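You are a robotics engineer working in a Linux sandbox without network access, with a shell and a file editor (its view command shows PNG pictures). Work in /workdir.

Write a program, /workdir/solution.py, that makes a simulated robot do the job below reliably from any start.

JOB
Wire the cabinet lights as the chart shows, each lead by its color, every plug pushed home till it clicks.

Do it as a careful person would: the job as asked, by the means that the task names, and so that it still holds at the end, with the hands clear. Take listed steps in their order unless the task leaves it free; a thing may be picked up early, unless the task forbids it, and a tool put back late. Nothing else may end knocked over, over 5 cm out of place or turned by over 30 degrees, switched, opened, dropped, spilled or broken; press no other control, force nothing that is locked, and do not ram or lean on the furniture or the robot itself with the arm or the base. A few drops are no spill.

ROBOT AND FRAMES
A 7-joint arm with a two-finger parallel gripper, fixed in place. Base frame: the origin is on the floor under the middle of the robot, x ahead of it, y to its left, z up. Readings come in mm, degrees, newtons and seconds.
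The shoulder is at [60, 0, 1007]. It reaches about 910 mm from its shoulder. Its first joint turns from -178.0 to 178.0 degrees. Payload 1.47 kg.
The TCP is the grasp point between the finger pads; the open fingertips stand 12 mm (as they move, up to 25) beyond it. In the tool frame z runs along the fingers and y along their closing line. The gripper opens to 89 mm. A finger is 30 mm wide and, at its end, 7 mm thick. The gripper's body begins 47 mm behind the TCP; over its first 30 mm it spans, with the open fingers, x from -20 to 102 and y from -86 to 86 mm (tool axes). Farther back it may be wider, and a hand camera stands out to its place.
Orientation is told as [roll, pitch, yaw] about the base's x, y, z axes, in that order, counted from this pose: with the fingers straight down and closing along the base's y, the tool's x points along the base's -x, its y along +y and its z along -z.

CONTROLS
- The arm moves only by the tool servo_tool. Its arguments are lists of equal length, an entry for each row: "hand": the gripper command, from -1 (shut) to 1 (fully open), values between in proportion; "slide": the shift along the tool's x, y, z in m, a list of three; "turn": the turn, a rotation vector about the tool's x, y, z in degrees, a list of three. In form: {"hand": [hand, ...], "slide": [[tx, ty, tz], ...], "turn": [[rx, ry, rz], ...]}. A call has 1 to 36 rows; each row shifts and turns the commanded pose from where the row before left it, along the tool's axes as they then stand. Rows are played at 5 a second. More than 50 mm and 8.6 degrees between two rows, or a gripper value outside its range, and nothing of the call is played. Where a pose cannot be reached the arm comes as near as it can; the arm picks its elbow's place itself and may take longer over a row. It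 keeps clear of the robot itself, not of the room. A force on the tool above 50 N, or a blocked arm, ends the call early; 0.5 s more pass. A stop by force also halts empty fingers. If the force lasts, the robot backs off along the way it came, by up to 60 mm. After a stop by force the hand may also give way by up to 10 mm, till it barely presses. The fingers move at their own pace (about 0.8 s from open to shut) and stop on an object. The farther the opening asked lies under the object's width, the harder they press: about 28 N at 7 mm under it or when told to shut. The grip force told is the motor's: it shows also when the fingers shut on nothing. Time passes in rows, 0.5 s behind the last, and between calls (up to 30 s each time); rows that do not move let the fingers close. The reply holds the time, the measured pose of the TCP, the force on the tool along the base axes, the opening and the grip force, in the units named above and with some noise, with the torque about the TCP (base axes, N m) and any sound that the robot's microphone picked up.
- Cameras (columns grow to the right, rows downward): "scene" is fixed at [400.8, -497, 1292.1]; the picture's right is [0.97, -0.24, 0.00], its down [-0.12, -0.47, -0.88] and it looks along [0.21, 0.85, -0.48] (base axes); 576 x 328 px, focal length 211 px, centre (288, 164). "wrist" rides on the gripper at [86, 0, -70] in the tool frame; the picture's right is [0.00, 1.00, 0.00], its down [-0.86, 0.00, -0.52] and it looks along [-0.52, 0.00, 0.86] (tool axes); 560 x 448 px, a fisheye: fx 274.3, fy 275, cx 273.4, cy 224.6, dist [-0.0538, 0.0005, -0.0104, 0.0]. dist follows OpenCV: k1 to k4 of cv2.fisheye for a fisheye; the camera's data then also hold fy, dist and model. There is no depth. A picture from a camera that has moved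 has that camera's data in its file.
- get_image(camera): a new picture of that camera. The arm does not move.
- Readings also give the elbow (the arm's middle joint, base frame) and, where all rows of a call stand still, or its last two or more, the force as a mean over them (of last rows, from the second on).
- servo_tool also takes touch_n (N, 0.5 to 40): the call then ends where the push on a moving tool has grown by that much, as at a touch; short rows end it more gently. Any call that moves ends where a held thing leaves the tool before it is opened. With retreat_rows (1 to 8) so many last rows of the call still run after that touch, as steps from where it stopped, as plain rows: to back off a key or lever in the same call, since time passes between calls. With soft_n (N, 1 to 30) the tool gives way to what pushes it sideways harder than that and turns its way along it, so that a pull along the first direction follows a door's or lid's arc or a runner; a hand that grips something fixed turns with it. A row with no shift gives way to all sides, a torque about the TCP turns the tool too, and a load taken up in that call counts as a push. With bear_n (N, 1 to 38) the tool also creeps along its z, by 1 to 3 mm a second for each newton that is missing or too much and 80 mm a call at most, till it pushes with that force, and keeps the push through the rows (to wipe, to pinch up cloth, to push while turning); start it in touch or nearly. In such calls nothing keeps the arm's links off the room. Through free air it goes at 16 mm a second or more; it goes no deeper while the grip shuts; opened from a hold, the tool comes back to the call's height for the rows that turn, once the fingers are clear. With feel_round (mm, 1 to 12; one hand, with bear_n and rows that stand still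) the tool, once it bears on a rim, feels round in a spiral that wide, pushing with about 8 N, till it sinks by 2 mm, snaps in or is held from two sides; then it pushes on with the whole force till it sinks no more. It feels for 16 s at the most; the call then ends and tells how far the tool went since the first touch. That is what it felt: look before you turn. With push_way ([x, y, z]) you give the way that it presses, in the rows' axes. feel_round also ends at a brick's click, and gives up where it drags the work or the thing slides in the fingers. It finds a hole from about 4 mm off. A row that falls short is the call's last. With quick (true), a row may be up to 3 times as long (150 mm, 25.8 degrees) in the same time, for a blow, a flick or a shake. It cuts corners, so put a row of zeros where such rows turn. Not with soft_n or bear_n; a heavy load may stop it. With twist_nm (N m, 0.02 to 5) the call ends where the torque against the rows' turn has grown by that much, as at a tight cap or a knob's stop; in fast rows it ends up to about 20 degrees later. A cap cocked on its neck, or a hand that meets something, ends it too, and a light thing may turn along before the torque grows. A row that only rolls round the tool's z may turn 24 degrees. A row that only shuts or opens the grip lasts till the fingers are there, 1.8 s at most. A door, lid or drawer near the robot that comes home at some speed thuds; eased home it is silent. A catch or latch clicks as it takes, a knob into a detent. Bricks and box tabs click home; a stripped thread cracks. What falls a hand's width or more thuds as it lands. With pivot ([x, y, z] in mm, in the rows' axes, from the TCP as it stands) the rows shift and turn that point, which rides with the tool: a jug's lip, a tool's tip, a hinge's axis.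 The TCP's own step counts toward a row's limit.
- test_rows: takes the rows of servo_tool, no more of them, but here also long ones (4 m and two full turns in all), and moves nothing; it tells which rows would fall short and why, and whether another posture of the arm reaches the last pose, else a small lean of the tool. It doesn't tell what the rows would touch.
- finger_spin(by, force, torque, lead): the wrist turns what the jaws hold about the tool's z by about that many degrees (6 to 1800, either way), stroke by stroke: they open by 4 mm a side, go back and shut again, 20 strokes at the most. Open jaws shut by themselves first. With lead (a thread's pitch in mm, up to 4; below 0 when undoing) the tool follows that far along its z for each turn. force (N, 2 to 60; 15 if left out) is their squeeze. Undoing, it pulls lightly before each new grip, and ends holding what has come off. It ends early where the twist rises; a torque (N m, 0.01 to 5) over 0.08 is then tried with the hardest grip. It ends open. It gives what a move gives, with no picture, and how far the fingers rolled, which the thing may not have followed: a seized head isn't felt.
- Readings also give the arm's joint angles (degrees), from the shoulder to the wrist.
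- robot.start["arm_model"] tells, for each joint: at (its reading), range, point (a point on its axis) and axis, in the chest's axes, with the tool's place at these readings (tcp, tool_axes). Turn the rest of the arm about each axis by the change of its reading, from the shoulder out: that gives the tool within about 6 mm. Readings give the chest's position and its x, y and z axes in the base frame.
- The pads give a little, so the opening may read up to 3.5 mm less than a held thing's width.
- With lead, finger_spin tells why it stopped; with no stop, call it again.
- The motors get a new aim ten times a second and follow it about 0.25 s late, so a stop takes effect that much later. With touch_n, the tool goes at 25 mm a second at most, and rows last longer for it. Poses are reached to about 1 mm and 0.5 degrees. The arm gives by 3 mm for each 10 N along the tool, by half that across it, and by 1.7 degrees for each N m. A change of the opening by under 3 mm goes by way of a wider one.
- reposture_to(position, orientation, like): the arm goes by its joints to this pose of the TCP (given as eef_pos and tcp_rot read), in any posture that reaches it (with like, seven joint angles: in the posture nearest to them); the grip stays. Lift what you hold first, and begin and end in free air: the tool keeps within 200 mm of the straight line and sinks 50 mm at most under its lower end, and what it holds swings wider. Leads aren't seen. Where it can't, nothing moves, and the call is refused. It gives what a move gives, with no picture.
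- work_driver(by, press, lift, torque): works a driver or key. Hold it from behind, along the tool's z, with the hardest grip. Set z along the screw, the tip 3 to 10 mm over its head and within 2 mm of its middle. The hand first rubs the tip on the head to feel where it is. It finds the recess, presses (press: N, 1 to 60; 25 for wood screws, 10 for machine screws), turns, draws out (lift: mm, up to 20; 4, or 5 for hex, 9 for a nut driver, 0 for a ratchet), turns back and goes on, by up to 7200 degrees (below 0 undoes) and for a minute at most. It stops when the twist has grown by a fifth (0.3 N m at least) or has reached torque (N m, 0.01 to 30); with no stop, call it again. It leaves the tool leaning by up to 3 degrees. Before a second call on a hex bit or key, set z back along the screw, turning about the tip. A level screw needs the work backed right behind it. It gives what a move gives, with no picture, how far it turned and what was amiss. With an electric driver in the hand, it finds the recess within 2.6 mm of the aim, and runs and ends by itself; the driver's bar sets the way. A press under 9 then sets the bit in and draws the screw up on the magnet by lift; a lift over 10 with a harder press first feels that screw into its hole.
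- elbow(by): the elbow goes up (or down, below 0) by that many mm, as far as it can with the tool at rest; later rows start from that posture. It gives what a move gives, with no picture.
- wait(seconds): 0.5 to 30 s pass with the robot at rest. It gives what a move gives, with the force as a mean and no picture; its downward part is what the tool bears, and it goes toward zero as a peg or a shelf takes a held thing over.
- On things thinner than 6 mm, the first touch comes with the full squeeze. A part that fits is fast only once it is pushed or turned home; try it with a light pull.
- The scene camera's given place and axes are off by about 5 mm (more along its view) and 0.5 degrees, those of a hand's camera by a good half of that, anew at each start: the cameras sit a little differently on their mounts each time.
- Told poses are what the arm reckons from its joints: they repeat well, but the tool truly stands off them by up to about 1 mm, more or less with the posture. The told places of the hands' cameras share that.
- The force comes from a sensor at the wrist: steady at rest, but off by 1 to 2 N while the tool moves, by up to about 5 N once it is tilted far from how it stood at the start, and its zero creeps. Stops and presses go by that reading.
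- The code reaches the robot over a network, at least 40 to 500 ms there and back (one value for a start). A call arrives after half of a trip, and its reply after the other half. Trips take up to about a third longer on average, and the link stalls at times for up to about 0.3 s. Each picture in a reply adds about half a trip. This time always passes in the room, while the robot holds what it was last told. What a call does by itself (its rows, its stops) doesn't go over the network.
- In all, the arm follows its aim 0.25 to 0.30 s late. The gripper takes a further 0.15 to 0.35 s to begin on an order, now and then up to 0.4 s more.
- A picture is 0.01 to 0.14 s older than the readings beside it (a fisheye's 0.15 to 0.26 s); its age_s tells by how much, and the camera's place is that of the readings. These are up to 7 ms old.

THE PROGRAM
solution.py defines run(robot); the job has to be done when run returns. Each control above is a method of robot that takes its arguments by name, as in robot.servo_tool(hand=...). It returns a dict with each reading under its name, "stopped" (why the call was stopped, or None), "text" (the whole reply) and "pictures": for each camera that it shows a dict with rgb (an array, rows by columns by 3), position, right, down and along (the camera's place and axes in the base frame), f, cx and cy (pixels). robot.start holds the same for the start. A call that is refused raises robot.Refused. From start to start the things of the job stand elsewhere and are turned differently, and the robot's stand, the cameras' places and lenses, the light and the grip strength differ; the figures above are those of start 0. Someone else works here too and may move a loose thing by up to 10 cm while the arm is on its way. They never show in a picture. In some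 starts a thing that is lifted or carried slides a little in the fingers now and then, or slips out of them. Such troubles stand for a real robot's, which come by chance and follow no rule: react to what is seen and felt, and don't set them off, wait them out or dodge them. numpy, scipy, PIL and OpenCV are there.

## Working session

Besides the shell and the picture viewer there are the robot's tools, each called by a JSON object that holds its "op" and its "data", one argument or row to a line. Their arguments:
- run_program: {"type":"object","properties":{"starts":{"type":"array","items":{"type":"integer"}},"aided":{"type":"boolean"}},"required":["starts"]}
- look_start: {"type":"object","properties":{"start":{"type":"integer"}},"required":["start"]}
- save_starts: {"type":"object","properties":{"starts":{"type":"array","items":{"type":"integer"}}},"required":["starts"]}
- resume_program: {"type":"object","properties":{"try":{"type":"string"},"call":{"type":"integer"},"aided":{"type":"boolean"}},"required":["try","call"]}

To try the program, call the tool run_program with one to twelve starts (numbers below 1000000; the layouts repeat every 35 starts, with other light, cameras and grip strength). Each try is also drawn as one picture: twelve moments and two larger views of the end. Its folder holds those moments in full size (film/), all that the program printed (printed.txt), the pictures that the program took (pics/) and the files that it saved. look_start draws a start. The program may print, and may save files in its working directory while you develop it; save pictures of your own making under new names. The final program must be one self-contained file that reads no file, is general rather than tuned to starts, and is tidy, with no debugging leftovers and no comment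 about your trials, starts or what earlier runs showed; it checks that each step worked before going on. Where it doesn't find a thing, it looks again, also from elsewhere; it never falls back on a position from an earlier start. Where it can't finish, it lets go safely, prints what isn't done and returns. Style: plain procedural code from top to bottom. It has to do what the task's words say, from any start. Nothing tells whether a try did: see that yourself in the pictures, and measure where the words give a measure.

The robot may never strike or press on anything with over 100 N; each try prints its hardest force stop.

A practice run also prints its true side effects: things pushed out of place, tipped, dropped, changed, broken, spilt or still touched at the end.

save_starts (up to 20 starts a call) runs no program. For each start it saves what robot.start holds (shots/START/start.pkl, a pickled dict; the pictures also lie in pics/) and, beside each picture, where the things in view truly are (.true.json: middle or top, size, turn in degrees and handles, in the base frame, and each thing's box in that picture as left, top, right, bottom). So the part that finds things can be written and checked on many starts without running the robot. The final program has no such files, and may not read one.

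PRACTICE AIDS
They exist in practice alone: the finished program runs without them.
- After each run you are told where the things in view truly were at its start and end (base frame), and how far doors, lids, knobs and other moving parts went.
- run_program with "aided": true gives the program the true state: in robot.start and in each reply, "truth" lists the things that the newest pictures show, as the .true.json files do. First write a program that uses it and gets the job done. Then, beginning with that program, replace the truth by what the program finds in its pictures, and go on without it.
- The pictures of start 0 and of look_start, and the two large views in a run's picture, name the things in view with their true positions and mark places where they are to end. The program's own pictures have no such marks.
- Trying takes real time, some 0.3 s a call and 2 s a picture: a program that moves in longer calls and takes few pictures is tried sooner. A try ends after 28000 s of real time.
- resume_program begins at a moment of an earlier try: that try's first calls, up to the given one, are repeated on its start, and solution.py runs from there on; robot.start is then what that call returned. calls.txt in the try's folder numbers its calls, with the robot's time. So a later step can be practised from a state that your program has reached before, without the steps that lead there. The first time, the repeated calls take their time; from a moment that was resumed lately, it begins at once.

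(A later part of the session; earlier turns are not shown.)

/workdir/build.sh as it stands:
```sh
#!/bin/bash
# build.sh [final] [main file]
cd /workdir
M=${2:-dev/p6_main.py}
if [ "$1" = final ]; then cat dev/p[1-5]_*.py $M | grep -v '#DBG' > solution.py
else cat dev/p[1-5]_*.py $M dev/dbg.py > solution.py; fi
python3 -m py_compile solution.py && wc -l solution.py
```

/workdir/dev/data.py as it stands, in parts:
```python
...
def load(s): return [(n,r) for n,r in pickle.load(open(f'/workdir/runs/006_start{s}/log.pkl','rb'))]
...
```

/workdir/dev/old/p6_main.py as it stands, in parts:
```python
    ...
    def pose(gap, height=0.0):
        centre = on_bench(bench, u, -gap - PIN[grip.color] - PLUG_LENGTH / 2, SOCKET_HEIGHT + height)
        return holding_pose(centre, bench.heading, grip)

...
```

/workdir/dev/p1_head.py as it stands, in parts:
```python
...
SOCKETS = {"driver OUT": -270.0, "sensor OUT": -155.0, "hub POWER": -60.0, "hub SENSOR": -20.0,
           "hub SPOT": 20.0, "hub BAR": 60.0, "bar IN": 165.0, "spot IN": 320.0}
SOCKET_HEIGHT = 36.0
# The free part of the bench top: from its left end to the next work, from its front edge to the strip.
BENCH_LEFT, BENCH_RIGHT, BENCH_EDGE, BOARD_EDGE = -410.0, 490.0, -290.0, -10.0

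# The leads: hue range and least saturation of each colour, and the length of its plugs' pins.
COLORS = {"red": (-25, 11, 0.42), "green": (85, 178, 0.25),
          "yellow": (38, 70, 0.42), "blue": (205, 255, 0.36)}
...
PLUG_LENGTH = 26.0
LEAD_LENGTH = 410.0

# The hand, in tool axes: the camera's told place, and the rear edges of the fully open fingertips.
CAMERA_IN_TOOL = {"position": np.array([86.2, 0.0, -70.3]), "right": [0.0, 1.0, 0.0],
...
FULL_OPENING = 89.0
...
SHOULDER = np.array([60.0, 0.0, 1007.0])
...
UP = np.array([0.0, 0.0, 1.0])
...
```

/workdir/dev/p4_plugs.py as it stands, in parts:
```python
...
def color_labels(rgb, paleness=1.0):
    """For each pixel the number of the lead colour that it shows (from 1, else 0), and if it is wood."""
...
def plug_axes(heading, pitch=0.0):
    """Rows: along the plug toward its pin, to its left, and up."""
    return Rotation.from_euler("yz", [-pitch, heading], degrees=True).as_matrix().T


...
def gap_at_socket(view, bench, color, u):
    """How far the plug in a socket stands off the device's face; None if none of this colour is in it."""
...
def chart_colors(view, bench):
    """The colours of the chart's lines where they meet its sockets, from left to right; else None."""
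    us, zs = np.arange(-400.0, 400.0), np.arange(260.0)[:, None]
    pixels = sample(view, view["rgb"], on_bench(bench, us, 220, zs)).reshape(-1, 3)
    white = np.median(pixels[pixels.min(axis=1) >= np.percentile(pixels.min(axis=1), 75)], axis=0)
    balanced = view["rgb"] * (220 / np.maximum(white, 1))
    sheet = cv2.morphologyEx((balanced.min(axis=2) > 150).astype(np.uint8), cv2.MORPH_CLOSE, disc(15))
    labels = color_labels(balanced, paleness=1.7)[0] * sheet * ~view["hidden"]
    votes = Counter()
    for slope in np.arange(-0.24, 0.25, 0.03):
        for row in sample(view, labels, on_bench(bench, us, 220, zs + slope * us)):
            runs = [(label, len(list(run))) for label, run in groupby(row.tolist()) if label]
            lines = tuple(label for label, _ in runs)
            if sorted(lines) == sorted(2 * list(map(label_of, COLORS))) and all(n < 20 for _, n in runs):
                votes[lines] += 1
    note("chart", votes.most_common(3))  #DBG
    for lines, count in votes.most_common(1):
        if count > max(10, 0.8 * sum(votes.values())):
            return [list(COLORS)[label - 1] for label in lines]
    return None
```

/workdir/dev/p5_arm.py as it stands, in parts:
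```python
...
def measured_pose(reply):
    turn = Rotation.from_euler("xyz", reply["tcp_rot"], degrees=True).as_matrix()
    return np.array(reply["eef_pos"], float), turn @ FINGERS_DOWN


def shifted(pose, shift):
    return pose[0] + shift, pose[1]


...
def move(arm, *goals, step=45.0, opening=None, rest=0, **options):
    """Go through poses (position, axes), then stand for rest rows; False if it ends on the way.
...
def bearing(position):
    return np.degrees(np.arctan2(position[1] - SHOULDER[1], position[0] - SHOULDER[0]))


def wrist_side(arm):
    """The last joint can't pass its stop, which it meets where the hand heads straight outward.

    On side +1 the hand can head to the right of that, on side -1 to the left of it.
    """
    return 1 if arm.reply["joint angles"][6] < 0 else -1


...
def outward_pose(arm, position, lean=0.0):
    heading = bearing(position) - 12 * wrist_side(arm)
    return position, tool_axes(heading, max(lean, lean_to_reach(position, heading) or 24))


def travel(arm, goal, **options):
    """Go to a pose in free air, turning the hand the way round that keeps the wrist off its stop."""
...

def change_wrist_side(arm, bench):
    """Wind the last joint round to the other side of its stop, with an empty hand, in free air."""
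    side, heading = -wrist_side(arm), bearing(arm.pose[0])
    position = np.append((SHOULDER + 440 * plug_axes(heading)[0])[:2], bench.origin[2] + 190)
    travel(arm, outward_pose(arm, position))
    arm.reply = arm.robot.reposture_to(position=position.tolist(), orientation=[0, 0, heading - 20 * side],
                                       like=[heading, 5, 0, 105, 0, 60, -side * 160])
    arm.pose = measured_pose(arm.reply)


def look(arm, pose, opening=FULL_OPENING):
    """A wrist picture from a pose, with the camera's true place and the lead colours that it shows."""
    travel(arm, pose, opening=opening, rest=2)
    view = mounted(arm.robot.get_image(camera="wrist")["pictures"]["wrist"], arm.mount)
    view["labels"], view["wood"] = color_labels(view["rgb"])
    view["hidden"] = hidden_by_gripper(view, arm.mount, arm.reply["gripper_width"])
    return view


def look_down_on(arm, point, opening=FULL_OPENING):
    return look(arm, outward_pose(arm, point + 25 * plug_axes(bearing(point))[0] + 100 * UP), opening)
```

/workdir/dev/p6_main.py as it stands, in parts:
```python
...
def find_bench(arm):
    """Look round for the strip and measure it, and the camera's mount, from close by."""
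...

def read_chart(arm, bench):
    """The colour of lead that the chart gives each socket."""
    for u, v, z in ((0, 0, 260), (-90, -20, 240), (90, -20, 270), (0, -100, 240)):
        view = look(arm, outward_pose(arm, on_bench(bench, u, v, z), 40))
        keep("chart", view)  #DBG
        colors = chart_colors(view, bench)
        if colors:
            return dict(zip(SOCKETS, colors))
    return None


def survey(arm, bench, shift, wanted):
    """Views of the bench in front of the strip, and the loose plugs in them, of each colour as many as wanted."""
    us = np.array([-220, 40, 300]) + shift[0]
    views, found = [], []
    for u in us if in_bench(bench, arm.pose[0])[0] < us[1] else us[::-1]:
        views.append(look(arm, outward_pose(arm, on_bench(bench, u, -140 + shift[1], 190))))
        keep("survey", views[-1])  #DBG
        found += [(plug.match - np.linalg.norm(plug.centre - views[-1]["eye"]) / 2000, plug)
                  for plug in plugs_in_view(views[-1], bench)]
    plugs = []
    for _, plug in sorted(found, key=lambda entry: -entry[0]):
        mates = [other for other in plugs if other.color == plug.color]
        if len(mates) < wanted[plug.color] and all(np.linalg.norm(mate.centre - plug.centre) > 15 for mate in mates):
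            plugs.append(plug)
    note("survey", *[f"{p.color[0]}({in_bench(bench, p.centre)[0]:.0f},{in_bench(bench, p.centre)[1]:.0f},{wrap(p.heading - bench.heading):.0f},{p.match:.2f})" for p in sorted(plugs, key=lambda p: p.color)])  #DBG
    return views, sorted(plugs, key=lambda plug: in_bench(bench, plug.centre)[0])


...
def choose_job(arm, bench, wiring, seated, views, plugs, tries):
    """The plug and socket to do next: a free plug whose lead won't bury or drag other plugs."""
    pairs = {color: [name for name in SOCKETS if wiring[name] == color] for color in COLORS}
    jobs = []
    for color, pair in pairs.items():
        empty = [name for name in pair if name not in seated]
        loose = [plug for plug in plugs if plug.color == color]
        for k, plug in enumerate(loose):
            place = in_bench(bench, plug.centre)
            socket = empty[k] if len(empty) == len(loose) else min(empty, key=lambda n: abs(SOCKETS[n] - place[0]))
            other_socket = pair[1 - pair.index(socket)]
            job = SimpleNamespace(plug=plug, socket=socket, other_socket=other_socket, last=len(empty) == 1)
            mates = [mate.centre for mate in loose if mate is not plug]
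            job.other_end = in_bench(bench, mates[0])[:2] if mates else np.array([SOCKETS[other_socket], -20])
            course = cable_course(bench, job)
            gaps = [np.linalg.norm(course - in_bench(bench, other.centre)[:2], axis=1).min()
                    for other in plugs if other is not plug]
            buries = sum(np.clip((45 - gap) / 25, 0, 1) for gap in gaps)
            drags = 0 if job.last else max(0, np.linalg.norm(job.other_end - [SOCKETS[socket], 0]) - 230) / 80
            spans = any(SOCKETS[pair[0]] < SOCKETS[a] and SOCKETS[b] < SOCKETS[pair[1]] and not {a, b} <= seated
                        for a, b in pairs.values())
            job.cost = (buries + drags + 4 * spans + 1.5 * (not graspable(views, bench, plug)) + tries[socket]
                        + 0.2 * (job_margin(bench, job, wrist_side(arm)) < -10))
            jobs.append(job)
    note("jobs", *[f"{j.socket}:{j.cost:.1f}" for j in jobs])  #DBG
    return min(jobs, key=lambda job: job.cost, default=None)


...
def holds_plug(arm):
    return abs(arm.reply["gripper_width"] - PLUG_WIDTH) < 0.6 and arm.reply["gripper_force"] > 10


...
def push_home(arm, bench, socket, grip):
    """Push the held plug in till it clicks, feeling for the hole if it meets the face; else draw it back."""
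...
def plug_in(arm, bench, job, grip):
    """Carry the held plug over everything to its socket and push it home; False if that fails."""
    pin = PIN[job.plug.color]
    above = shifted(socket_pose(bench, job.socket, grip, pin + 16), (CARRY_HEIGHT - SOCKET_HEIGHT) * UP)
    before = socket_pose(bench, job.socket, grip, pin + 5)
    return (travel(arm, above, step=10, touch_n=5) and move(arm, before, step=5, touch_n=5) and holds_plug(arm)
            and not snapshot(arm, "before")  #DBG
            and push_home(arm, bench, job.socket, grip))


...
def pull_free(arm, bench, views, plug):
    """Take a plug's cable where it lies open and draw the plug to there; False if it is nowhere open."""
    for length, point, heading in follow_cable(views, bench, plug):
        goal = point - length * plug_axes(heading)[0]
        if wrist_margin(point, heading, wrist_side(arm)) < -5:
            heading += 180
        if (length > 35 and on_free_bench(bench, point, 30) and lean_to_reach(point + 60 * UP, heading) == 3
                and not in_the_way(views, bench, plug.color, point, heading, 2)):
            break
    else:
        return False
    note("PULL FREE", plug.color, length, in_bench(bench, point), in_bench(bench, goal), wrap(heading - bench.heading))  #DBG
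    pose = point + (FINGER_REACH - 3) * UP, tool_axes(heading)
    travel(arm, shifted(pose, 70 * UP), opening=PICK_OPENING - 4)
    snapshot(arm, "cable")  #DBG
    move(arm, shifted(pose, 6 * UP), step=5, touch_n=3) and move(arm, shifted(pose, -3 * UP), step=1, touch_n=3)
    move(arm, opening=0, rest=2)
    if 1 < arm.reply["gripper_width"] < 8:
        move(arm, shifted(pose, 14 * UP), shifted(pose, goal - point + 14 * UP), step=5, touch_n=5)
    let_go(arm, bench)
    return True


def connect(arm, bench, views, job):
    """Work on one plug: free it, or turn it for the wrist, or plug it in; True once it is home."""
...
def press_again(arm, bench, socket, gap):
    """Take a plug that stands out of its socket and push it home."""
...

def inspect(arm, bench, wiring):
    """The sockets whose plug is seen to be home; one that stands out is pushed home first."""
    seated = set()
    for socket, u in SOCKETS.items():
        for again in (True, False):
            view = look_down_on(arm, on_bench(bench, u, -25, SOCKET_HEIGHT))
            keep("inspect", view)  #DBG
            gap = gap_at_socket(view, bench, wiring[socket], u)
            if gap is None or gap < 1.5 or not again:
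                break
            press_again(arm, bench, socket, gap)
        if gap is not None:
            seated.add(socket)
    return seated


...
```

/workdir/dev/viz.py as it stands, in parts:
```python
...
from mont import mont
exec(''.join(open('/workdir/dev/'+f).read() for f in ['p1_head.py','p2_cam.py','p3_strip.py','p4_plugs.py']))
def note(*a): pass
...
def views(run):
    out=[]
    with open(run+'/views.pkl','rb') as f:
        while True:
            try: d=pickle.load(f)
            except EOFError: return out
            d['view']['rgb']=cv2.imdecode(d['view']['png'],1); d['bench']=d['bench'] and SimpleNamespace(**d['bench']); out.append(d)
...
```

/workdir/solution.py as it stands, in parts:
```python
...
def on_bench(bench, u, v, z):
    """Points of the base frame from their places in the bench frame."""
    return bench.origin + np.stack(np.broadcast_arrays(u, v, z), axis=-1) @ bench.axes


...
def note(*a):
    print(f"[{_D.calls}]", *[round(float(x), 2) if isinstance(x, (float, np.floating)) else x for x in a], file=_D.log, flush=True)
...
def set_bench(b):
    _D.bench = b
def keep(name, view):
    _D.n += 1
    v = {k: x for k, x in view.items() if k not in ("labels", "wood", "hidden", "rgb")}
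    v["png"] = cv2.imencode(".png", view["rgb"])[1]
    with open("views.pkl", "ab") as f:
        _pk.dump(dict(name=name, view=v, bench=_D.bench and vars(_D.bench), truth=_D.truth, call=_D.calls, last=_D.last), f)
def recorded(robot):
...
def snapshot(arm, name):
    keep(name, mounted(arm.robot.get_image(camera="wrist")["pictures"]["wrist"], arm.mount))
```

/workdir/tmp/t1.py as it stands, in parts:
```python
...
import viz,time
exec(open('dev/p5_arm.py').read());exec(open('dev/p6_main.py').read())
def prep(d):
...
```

```bash
cd /workdir && python3 - <<'E'
import pickle,glob,numpy as np
for f in sorted(glob.glob('shots/*/start.pkl'),key=lambda s:int(s.split('/')[1])):
    d=pickle.load(open(f,'rb'))
    print(f.split('/')[1],np.round(d['joint angles']).astype(int).tolist(),np.round(d['eef_pos']).astype(int).tolist(),d['tcp_rot'],np.round(d['elbow']).astype(int).tolist())
E
```

```text
0 [82, -12, 1, 115, 0, 78, -97] [111, 413, 1060] [0.0, 0.0, 0.0] [58, -11, 1304]
1 [48, 3, 1, 100, 0, 78, -131] [385, 371, 1055] [0.0, 0.1, -0.1] [103, 49, 1297]
2 [80, -8, 1, 119, 0, 70, -100] [131, 428, 1011] [0.0, -0.1, 0.1] [61, 9, 1305]
3 [91, -61, -66, 114, -54, 97, -147] [490, -72, 1011] [0.1, -0.1, 0.1] [112, -245, 1168]
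4 [46, 3, 1, 91, 0, 86, -133] [395, 359, 1102] [0.0, 0.0, 0.0] [107, 49, 1297]
5 [77, -10, 0, 119, 0, 71, -102] [151, 416, 1018] [0.0, 0.0, 0.0] [60, 1, 1305]
6 [79, -54, -45, 126, -35, 96, -136] [383, 34, 1065] [0.0, 0.0, 0.0] [56, -217, 1211]
7 [79, -46, -43, 121, -29, 95, -137] [386, 67, 1089] [-0.1, 0.1, 0.1] [60, -186, 1239]
8 [69, 1, 2, 99, 0, 80, -109] [221, 458, 1066] [0.0, 0.0, 0.0] [80, 55, 1299]
9 [78, -21, -44, 115, -15, 81, -142] [428, 175, 1066] [0.0, -0.1, 0.0] [82, -75, 1294]
10 [67, -23, -32, 126, -12, 74, -140] [396, 182, 1028] [0.0, 0.0, 0.0] [57, -78, 1294]
11 [74, -49, -55, 122, -38, 92, -150] [431, -38, 1046] [0.0, -0.1, 0.0] [47, -207, 1221]
12 [40, -8, -10, 104, -1, 83, -149] [443, 217, 1093] [0.0, 0.0, 0.0] [76, 2, 1304]
13 [56, 4, 1, 97, 0, 80, -122] [327, 421, 1062] [-0.1, 0.0, 0.0] [99, 60, 1296]
14 [82, -40, -55, 114, -32, 92, -146] [449, 28, 1082] [0.1, 0.0, 0.0] [80, -170, 1251]
15 [79, -19, 0, 123, 0, 76, -101] [132, 375, 1049] [0.0, 0.1, 0.0] [52, -45, 1301]
16 [46, 2, 0, 101, 0, 77, -133] [398, 356, 1048] [0.0, 0.0, 0.0] [104, 46, 1298]
17 [48, -18, 1, 126, 0, 72, -131] [312, 291, 1024] [0.0, 0.0, 0.0] [32, -30, 1302]
18 [67, -1, 0, 95, 0, 86, -112] [241, 437, 1107] [0.0, 0.0, 0.0] [79, 46, 1301]
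19 [92, -3, 1, 96, 0, 86, -88] [39, 461, 1111] [0.0, 0.0, 0.1] [58, 39, 1302]
20 [85, -15, 0, 112, 0, 83, -94] [90, 398, 1093] [0.0, 0.0, 0.1] [58, -26, 1304]
21 [37, 1, 2, 102, 0, 77, -141] [436, 308, 1049] [0.0, 0.0, 0.0] [106, 37, 1299]
22 [39, -9, 0, 104, 0, 85, -141] [394, 272, 1104] [0.0, 0.0, 0.0] [65, 4, 1305]
23 [54, -14, -20, 120, -5, 73, -144] [408, 219, 1030] [0.0, -0.1, 0.1] [61, -29, 1303]
24 [68, -37, -31, 119, -18, 94, -138] [358, 115, 1116] [0.0, 0.0, 0.0] [33, -141, 1268]
25 [59, 3, 0, 104, 0, 72, -121] [314, 426, 1020] [0.0, 0.0, 0.0] [96, 60, 1296]
26 [82, -5, 1, 112, 0, 73, -97] [113, 448, 1030] [0.0, 0.1, -0.1] [63, 25, 1304]
27 [71, -38, -37, 130, -22, 83, -137] [374, 116, 1044] [0.0, 0.0, 0.0] [41, -150, 1264]
28 [43, 2, 2, 103, 0, 75, -135] [409, 344, 1040] [0.0, 0.0, 0.0] [105, 44, 1298]
29 [87, -15, 0, 113, 0, 82, -93] [79, 401, 1086] [0.0, 0.0, 0.0] [58, -24, 1304]
30 [49, -27, 1, 132, 0, 75, -130] [280, 261, 1033] [-0.1, 0.0, 0.0] [4, -64, 1292]
31 [52, -23, 1, 122, 0, 81, -127] [276, 287, 1071] [0.0, 0.0, -0.1] [19, -53, 1297]
32 [73, -8, 2, 119, 0, 69, -106] [178, 420, 1006] [0.0, 0.0, 0.0] [62, 12, 1304]
33 [81, -60, -47, 121, -41, 104, -139] [391, -18, 1080] [0.0, 0.0, -0.1] [62, -239, 1185]
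34 [66, -50, -45, 124, -33, 95, -151] [390, -32, 1074] [0.0, 0.1, 0.0] [12, -197, 1225]
```

```bash
cd /workdir && cat > tmp/t5.py <<'E'
import sys
sys.argv=[sys.argv[0]]+sys.argv[1:]
src=open('/workdir/dev/viz.py').read().split("if __name__")[0]
exec(src)
for run in sys.argv[1:]:
    out=[]
    V=views(run)
    for a,b in zip(V,V[1:]):
        if a['name']=='held' and b['name']=='before':
            res=[]
            for d in (a,b):
                lab,_=color_labels(d['view']['rgb'])
                w=lab[150:300,255:292]
                res.append(w)
            l=np.bincount(res[0][40:100].ravel(),minlength=5)[1:].argmax()+1
            r=[]
            for w in res:
                m=(w==l); rows=np.nonzero(m.sum(1)>22)[0]
                r.append((rows.min()+150,rows.max()+150) if len(rows) else (0,0))
            out.append(f"{b['call']}:{r[0][0]},{r[0][1]}>{r[1][0]},{r[1][1]}")
    print(run.split('start')[-1],*out)
E
python3 tmp/t5.py runs/010_* runs/011_*; python3 dev/viz.py v runs/011_start33 held,before 0,120 190,130,360,330 1.6
```

```text
0 31:280,299>298,299 52:285,299>284,289 73:263,299>293,299 96:280,299>282,299 117:264,299>280,299 140:288,299>0,0 161:285,299>0,0 182:281,299>286,299
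13 33:277,297>296,298 56:0,0>0,0 77:295,299>0,0 98:275,296>275,299 119:276,299>295,299 140:277,299>299,299 178:277,294>275,299 199:275,299>294,299
14 31:282,299>279,283 52:294,299>299,299 73:279,299>258,299 94:285,299>299,299 115:276,299>286,299 138:277,299>279,299 159:270,299>276,299 180:258,299>273,299
4 35:260,299>278,299 56:299,299>0,0 77:262,299>277,299 100:290,299>0,0 121:279,292>285,299 142:280,290>286,299 163:268,299>277,299 201:259,299>281,299
1 31:260,299>279,285 52:279,281>282,299 75:260,299>281,299 96:282,282>0,0 119:281,299>260,299 142:277,299>284,299 163:257,287>257,299 201:260,299>262,299
12 31:262,299>262,281 52:0,0>0,0 73:283,299>0,0 94:282,299>284,299 115:282,299>261,299 138:283,299>285,299 159:264,299>280,299 180:264,299>263,299
20 31:296,299>286,287 52:294,299>0,0 73:297,299>0,0 94:287,299>284,299 115:294,299>0,0 138:286,299>291,299 159:267,299>282,299 180:286,299>285,299
27 31:284,299>263,263 52:281,299>0,0 75:282,299>283,299 96:282,299>290,299 117:285,299>260,299 138:280,299>262,299 161:281,283>280,283 182:293,299>0,0
29 31:288,299>287,289 52:291,299>292,293 73:287,299>291,293 94:290,299>289,299 115:288,296>288,299 155:279,299>288,299 176:287,299>287,299 197:289,299>290,299
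30 31:295,299>265,286 54:291,299>0,0 75:288,299>291,299 96:286,288>0,0 119:287,299>264,268 142:292,298>294,299 163:269,299>268,269 184:269,296>288,299
33 47:260,299>276,299 68:0,0>0,0 89:287,299>0,0 111:280,299>280,299 132:282,299>282,299 153:281,299>284,299 176:260,297>262,283 199:260,293>261,299
34 31:0,0>0,0 52:0,0>0,0 73:282,299>291,299 94:289,299>284,299 115:282,299>283,299 138:284,299>288,299 159:264,299>280,299 197:265,299>292,299
```

View /workdir/tmp/show.png

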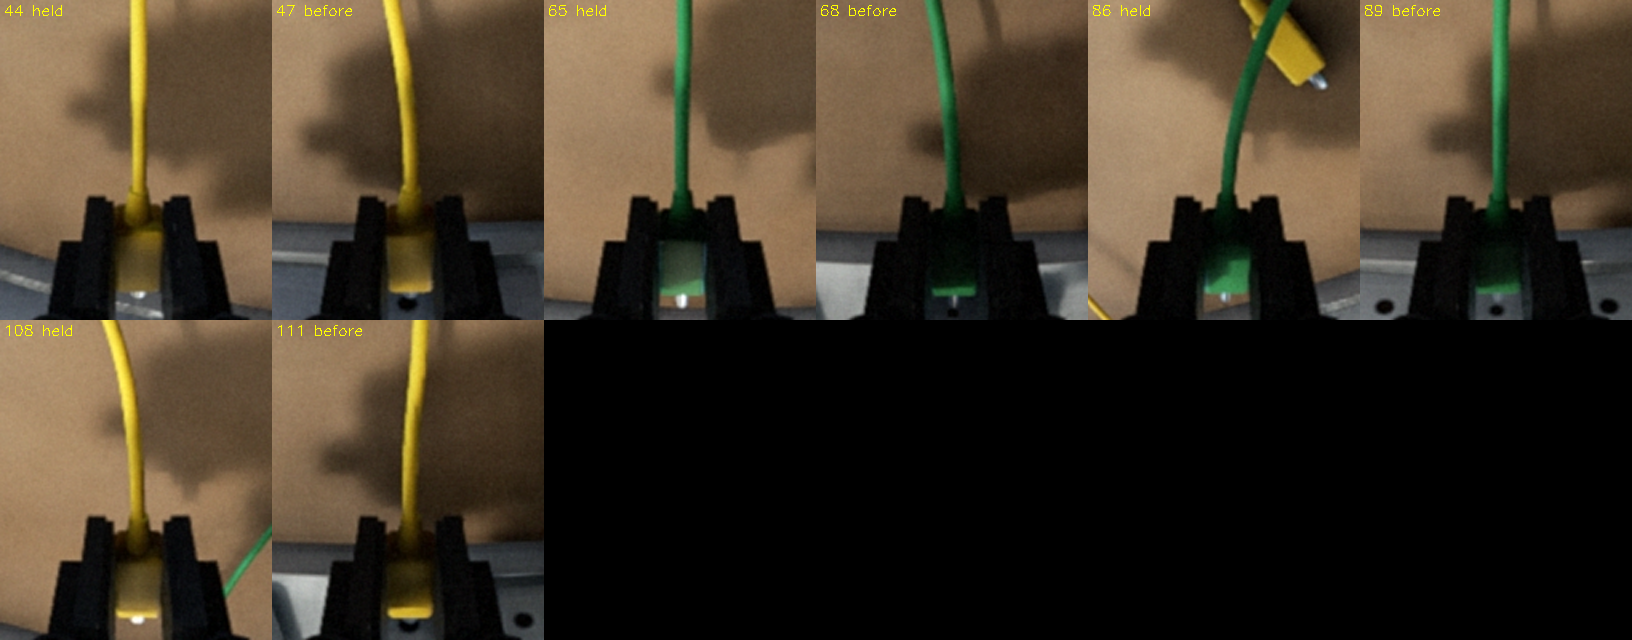

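```bash
cd /workdir && python3 - <<'E'
src=open('/workdir/dev/viz.py').read().split("if __name__")[0]
exec(src)
ims=[]
for r in ['runs/011_start33','runs/011_start12']:
    d=[d for d in views(r) if d['name']=='chart'][0]
    im=cv2.rotate(d['view']['rgb'][:,:,::-1],cv2.ROTATE_180)
    ims.append(cv2.resize(im,None,fx=1.5,fy=1.5,interpolation=cv2.INTER_CUBIC))
cv2.imwrite('tmp/show.png',np.hstack(ims))
E
```

```text
(no output)
```

View /workdir/tmp/show.png

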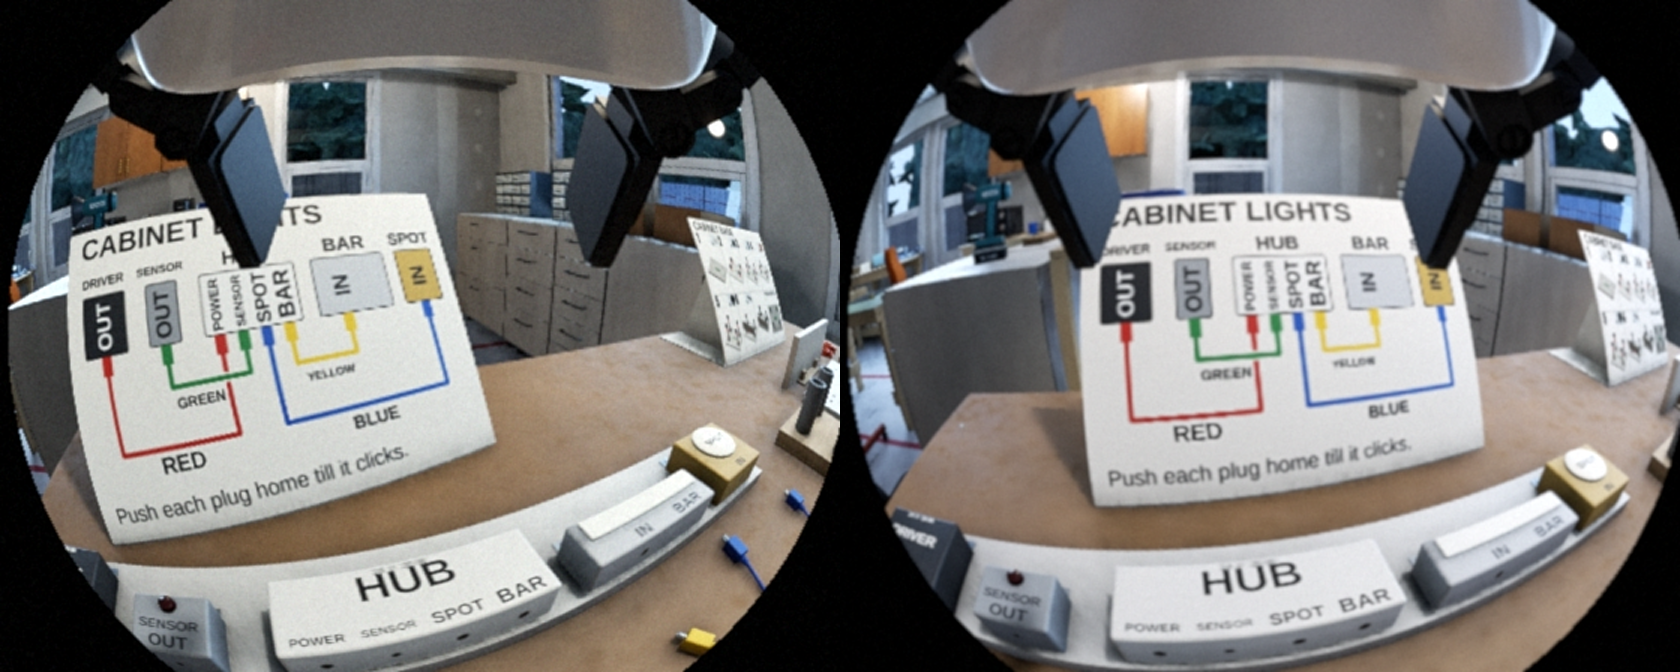

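```bash
cd /workdir && cp -r dev dev_bak_011 && python3 - <<'E'
import re
def sub(f,a,b):
    s=open(f).read()
    assert s.count(a)==1,(f,a,s.count(a))
    open(f,'w').write(s.replace(a,b))
P1,P4,P5,P6=['dev/'+n for n in('p1_head.py','p4_plugs.py','p5_arm.py','p6_main.py')]
sub(P1,"LEAD_LENGTH = 410.0\n","LEAD_LENGTH = 410.0\nMOST_GAP = 1.5\n")
s=open(P5).read()
a=s.index("def change_wrist_side"); b=s.index("def look(")
s=s[:a]+'''def rewind(arm, bench, side):
    """With an empty hand, in free air: raise the elbow and wind the last joint to this side of its stop."""
    heading = bearing(arm.pose[0])
    position = np.append((SHOULDER + 440 * plug_axes(heading)[0])[:2], bench.origin[2] + 190)
    travel(arm, outward_pose(arm, position))
    try:
        arm.reply = arm.robot.reposture_to(position=position.tolist(), orientation=[0, 0, heading - 20 * side],
                                           like=[heading, 5, 0, 105, 0, 60, -side * 160])
    except arm.robot.Refused:
        note("REFUSED")  #DBG
        return
    arm.pose = measured_pose(arm.reply)


'''+s[b:]
open(P5,'w').write(s)
sub(P4,'''            return [list(COLORS)[label - 1] for label in lines]''','''            return tuple(list(COLORS)[label - 1] for label in lines)''')
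s=open(P6).read()
a=s.index("def read_chart"); b=s.index("def survey(")
s=s[:a]+'''def read_chart(arm, bench):
    """The colour of lead that the chart gives each socket, read till two views agree; else None."""
    readings = []
    for u, v, z in ((0, 0, 260), (-90, -20, 240), (90, -20, 270), (0, -100, 240), (-40, 30, 220)):
        view = look(arm, outward_pose(arm, on_bench(bench, u, v, z), 40))
        keep("chart", view)  #DBG
        colors = chart_colors(view, bench)
        if colors in readings:
            return dict(zip(SOCKETS, colors))
        if colors:
            readings.append(colors)
    return dict(zip(SOCKETS, readings[0])) if len(readings) == 1 else None


'''+s[b:]
a=s.index("def inspect(")
s=s[:a]+'''def look_at_socket(arm, bench, socket, color):
    """How far the plug of this colour stands out of a socket; None if no view shows it in there."""
    for aside in (0, 30, -30):
        view = look_down_on(arm, on_bench(bench, SOCKETS[socket] + aside, -25, SOCKET_HEIGHT))
        keep("inspect", view)  #DBG
        gap = gap_at_socket(view, bench, color, SOCKETS[socket])
        if gap is not None:
            return gap
    return None


def inspect(arm, bench, wiring):
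    """The sockets whose plug is seen to be home; one that stands out is pushed home first."""
    seated = set()
    for socket, color in wiring.items():
        gap = look_at_socket(arm, bench, socket, color)
        if gap is not None and gap > MOST_GAP:
            press_again(arm, bench, socket, gap)
            gap = look_at_socket(arm, bench, socket, color)
        if gap is not None and gap <= MOST_GAP:
            seated.add(socket)
    return seated


# ---------------------------------------------------------------- the job

def run(robot):
    robot = recorded(robot)  #DBG
    arm = SimpleNamespace(robot=robot, reply=robot.start, pose=measured_pose(robot.start), hand=1.0,
                          mount=np.zeros(6), clicked=False)
    bench = find_bench(arm)
    set_bench(bench)  #DBG
    wiring = bench and read_chart(arm, bench)
    if not wiring:
        print("Nothing is wired: the " + ("chart could not be read." if bench else "sockets were not found."))
        return

    seated, tries, setbacks = set(), Counter(), 0
    for _ in range(40):
        if abs(arm.reply["joint angles"][2]) > 70:
            rewind(arm, bench, wrist_side(arm))
        wanted = Counter(color for socket, color in wiring.items() if socket not in seated)
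        views, plugs = survey(arm, bench, SURVEY_SHIFTS[setbacks % len(SURVEY_SHIFTS)], wanted)
        job = choose_job(arm, bench, wiring, seated, views, plugs, tries)
        if job and connect(arm, bench, views, job):
            seated.add(job.socket)
            setbacks = 0
        else:
            setbacks += 1
            tries.update([job.socket] if job else [])
        if len(seated) == len(SOCKETS) or setbacks in (5, 12):
            seated = inspect(arm, bench, wiring)
        if len(seated) == len(SOCKETS) or setbacks == 12:
            break

    survey(arm, bench, (0, 0), Counter(wiring.values()))  #DBG
    travel(arm, outward_pose(arm, on_bench(bench, 0, -140, 200)), opening=FULL_OPENING)
    missing = [f"{wiring[socket]} in {socket}" for socket in SOCKETS if socket not in seated]
    print("Not plugged in: " + ", ".join(missing) if missing else "All eight plugs are home.")


'''
open(P6,'w').write(s)
sub(P6,"+ tries[socket]\n","+ 0.5 * tries[socket]\n")
sub(P6,'''    return (travel(arm, above, step=10, touch_n=5) and move(arm, before, step=5, touch_n=5) and holds_plug(arm)
            and not snapshot(arm, "before")  #DBG
            and push_home(arm, bench, job.socket, grip))''','''    arrived = travel(arm, above, step=10, touch_n=5) and move(arm, before, step=5, touch_n=5)
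    snapshot(arm, "before")  #DBG
    return arrived and holds_plug(arm) and push_home(arm, bench, job.socket, grip)''')
sub(P6,'''    move(arm, shifted(pose, 6 * UP), step=5, touch_n=3) and move(arm, shifted(pose, -3 * UP), step=1, touch_n=3)
''','''    if move(arm, shifted(pose, 6 * UP), step=5, touch_n=3):
        move(arm, shifted(pose, -3 * UP), step=1, touch_n=3)
''')
sub(P6,'''        change_wrist_side(arm, bench)
    mouth''','''        rewind(arm, bench, -side)
    mouth''')
sub(P6,'''        change_wrist_side(arm, bench)
    grip''','''        rewind(arm, bench, -wrist_side(arm))
    grip''')
sub(P1,"BENCH_LEFT, BENCH_RIGHT, BENCH_EDGE, BOARD_EDGE = -410.0, 490.0, -290.0, -10.0\n","BENCH_LEFT, BENCH_RIGHT, BENCH_EDGE, BOARD_EDGE = -410.0, 490.0, -290.0, -10.0\nSURVEY_SHIFTS = [(0, 0), (70, -50), (-70, 40), (-130, -50)]\n")
E
./build.sh; grep -n "change_wrist" solution.py
```

```text
902 solution.py
```

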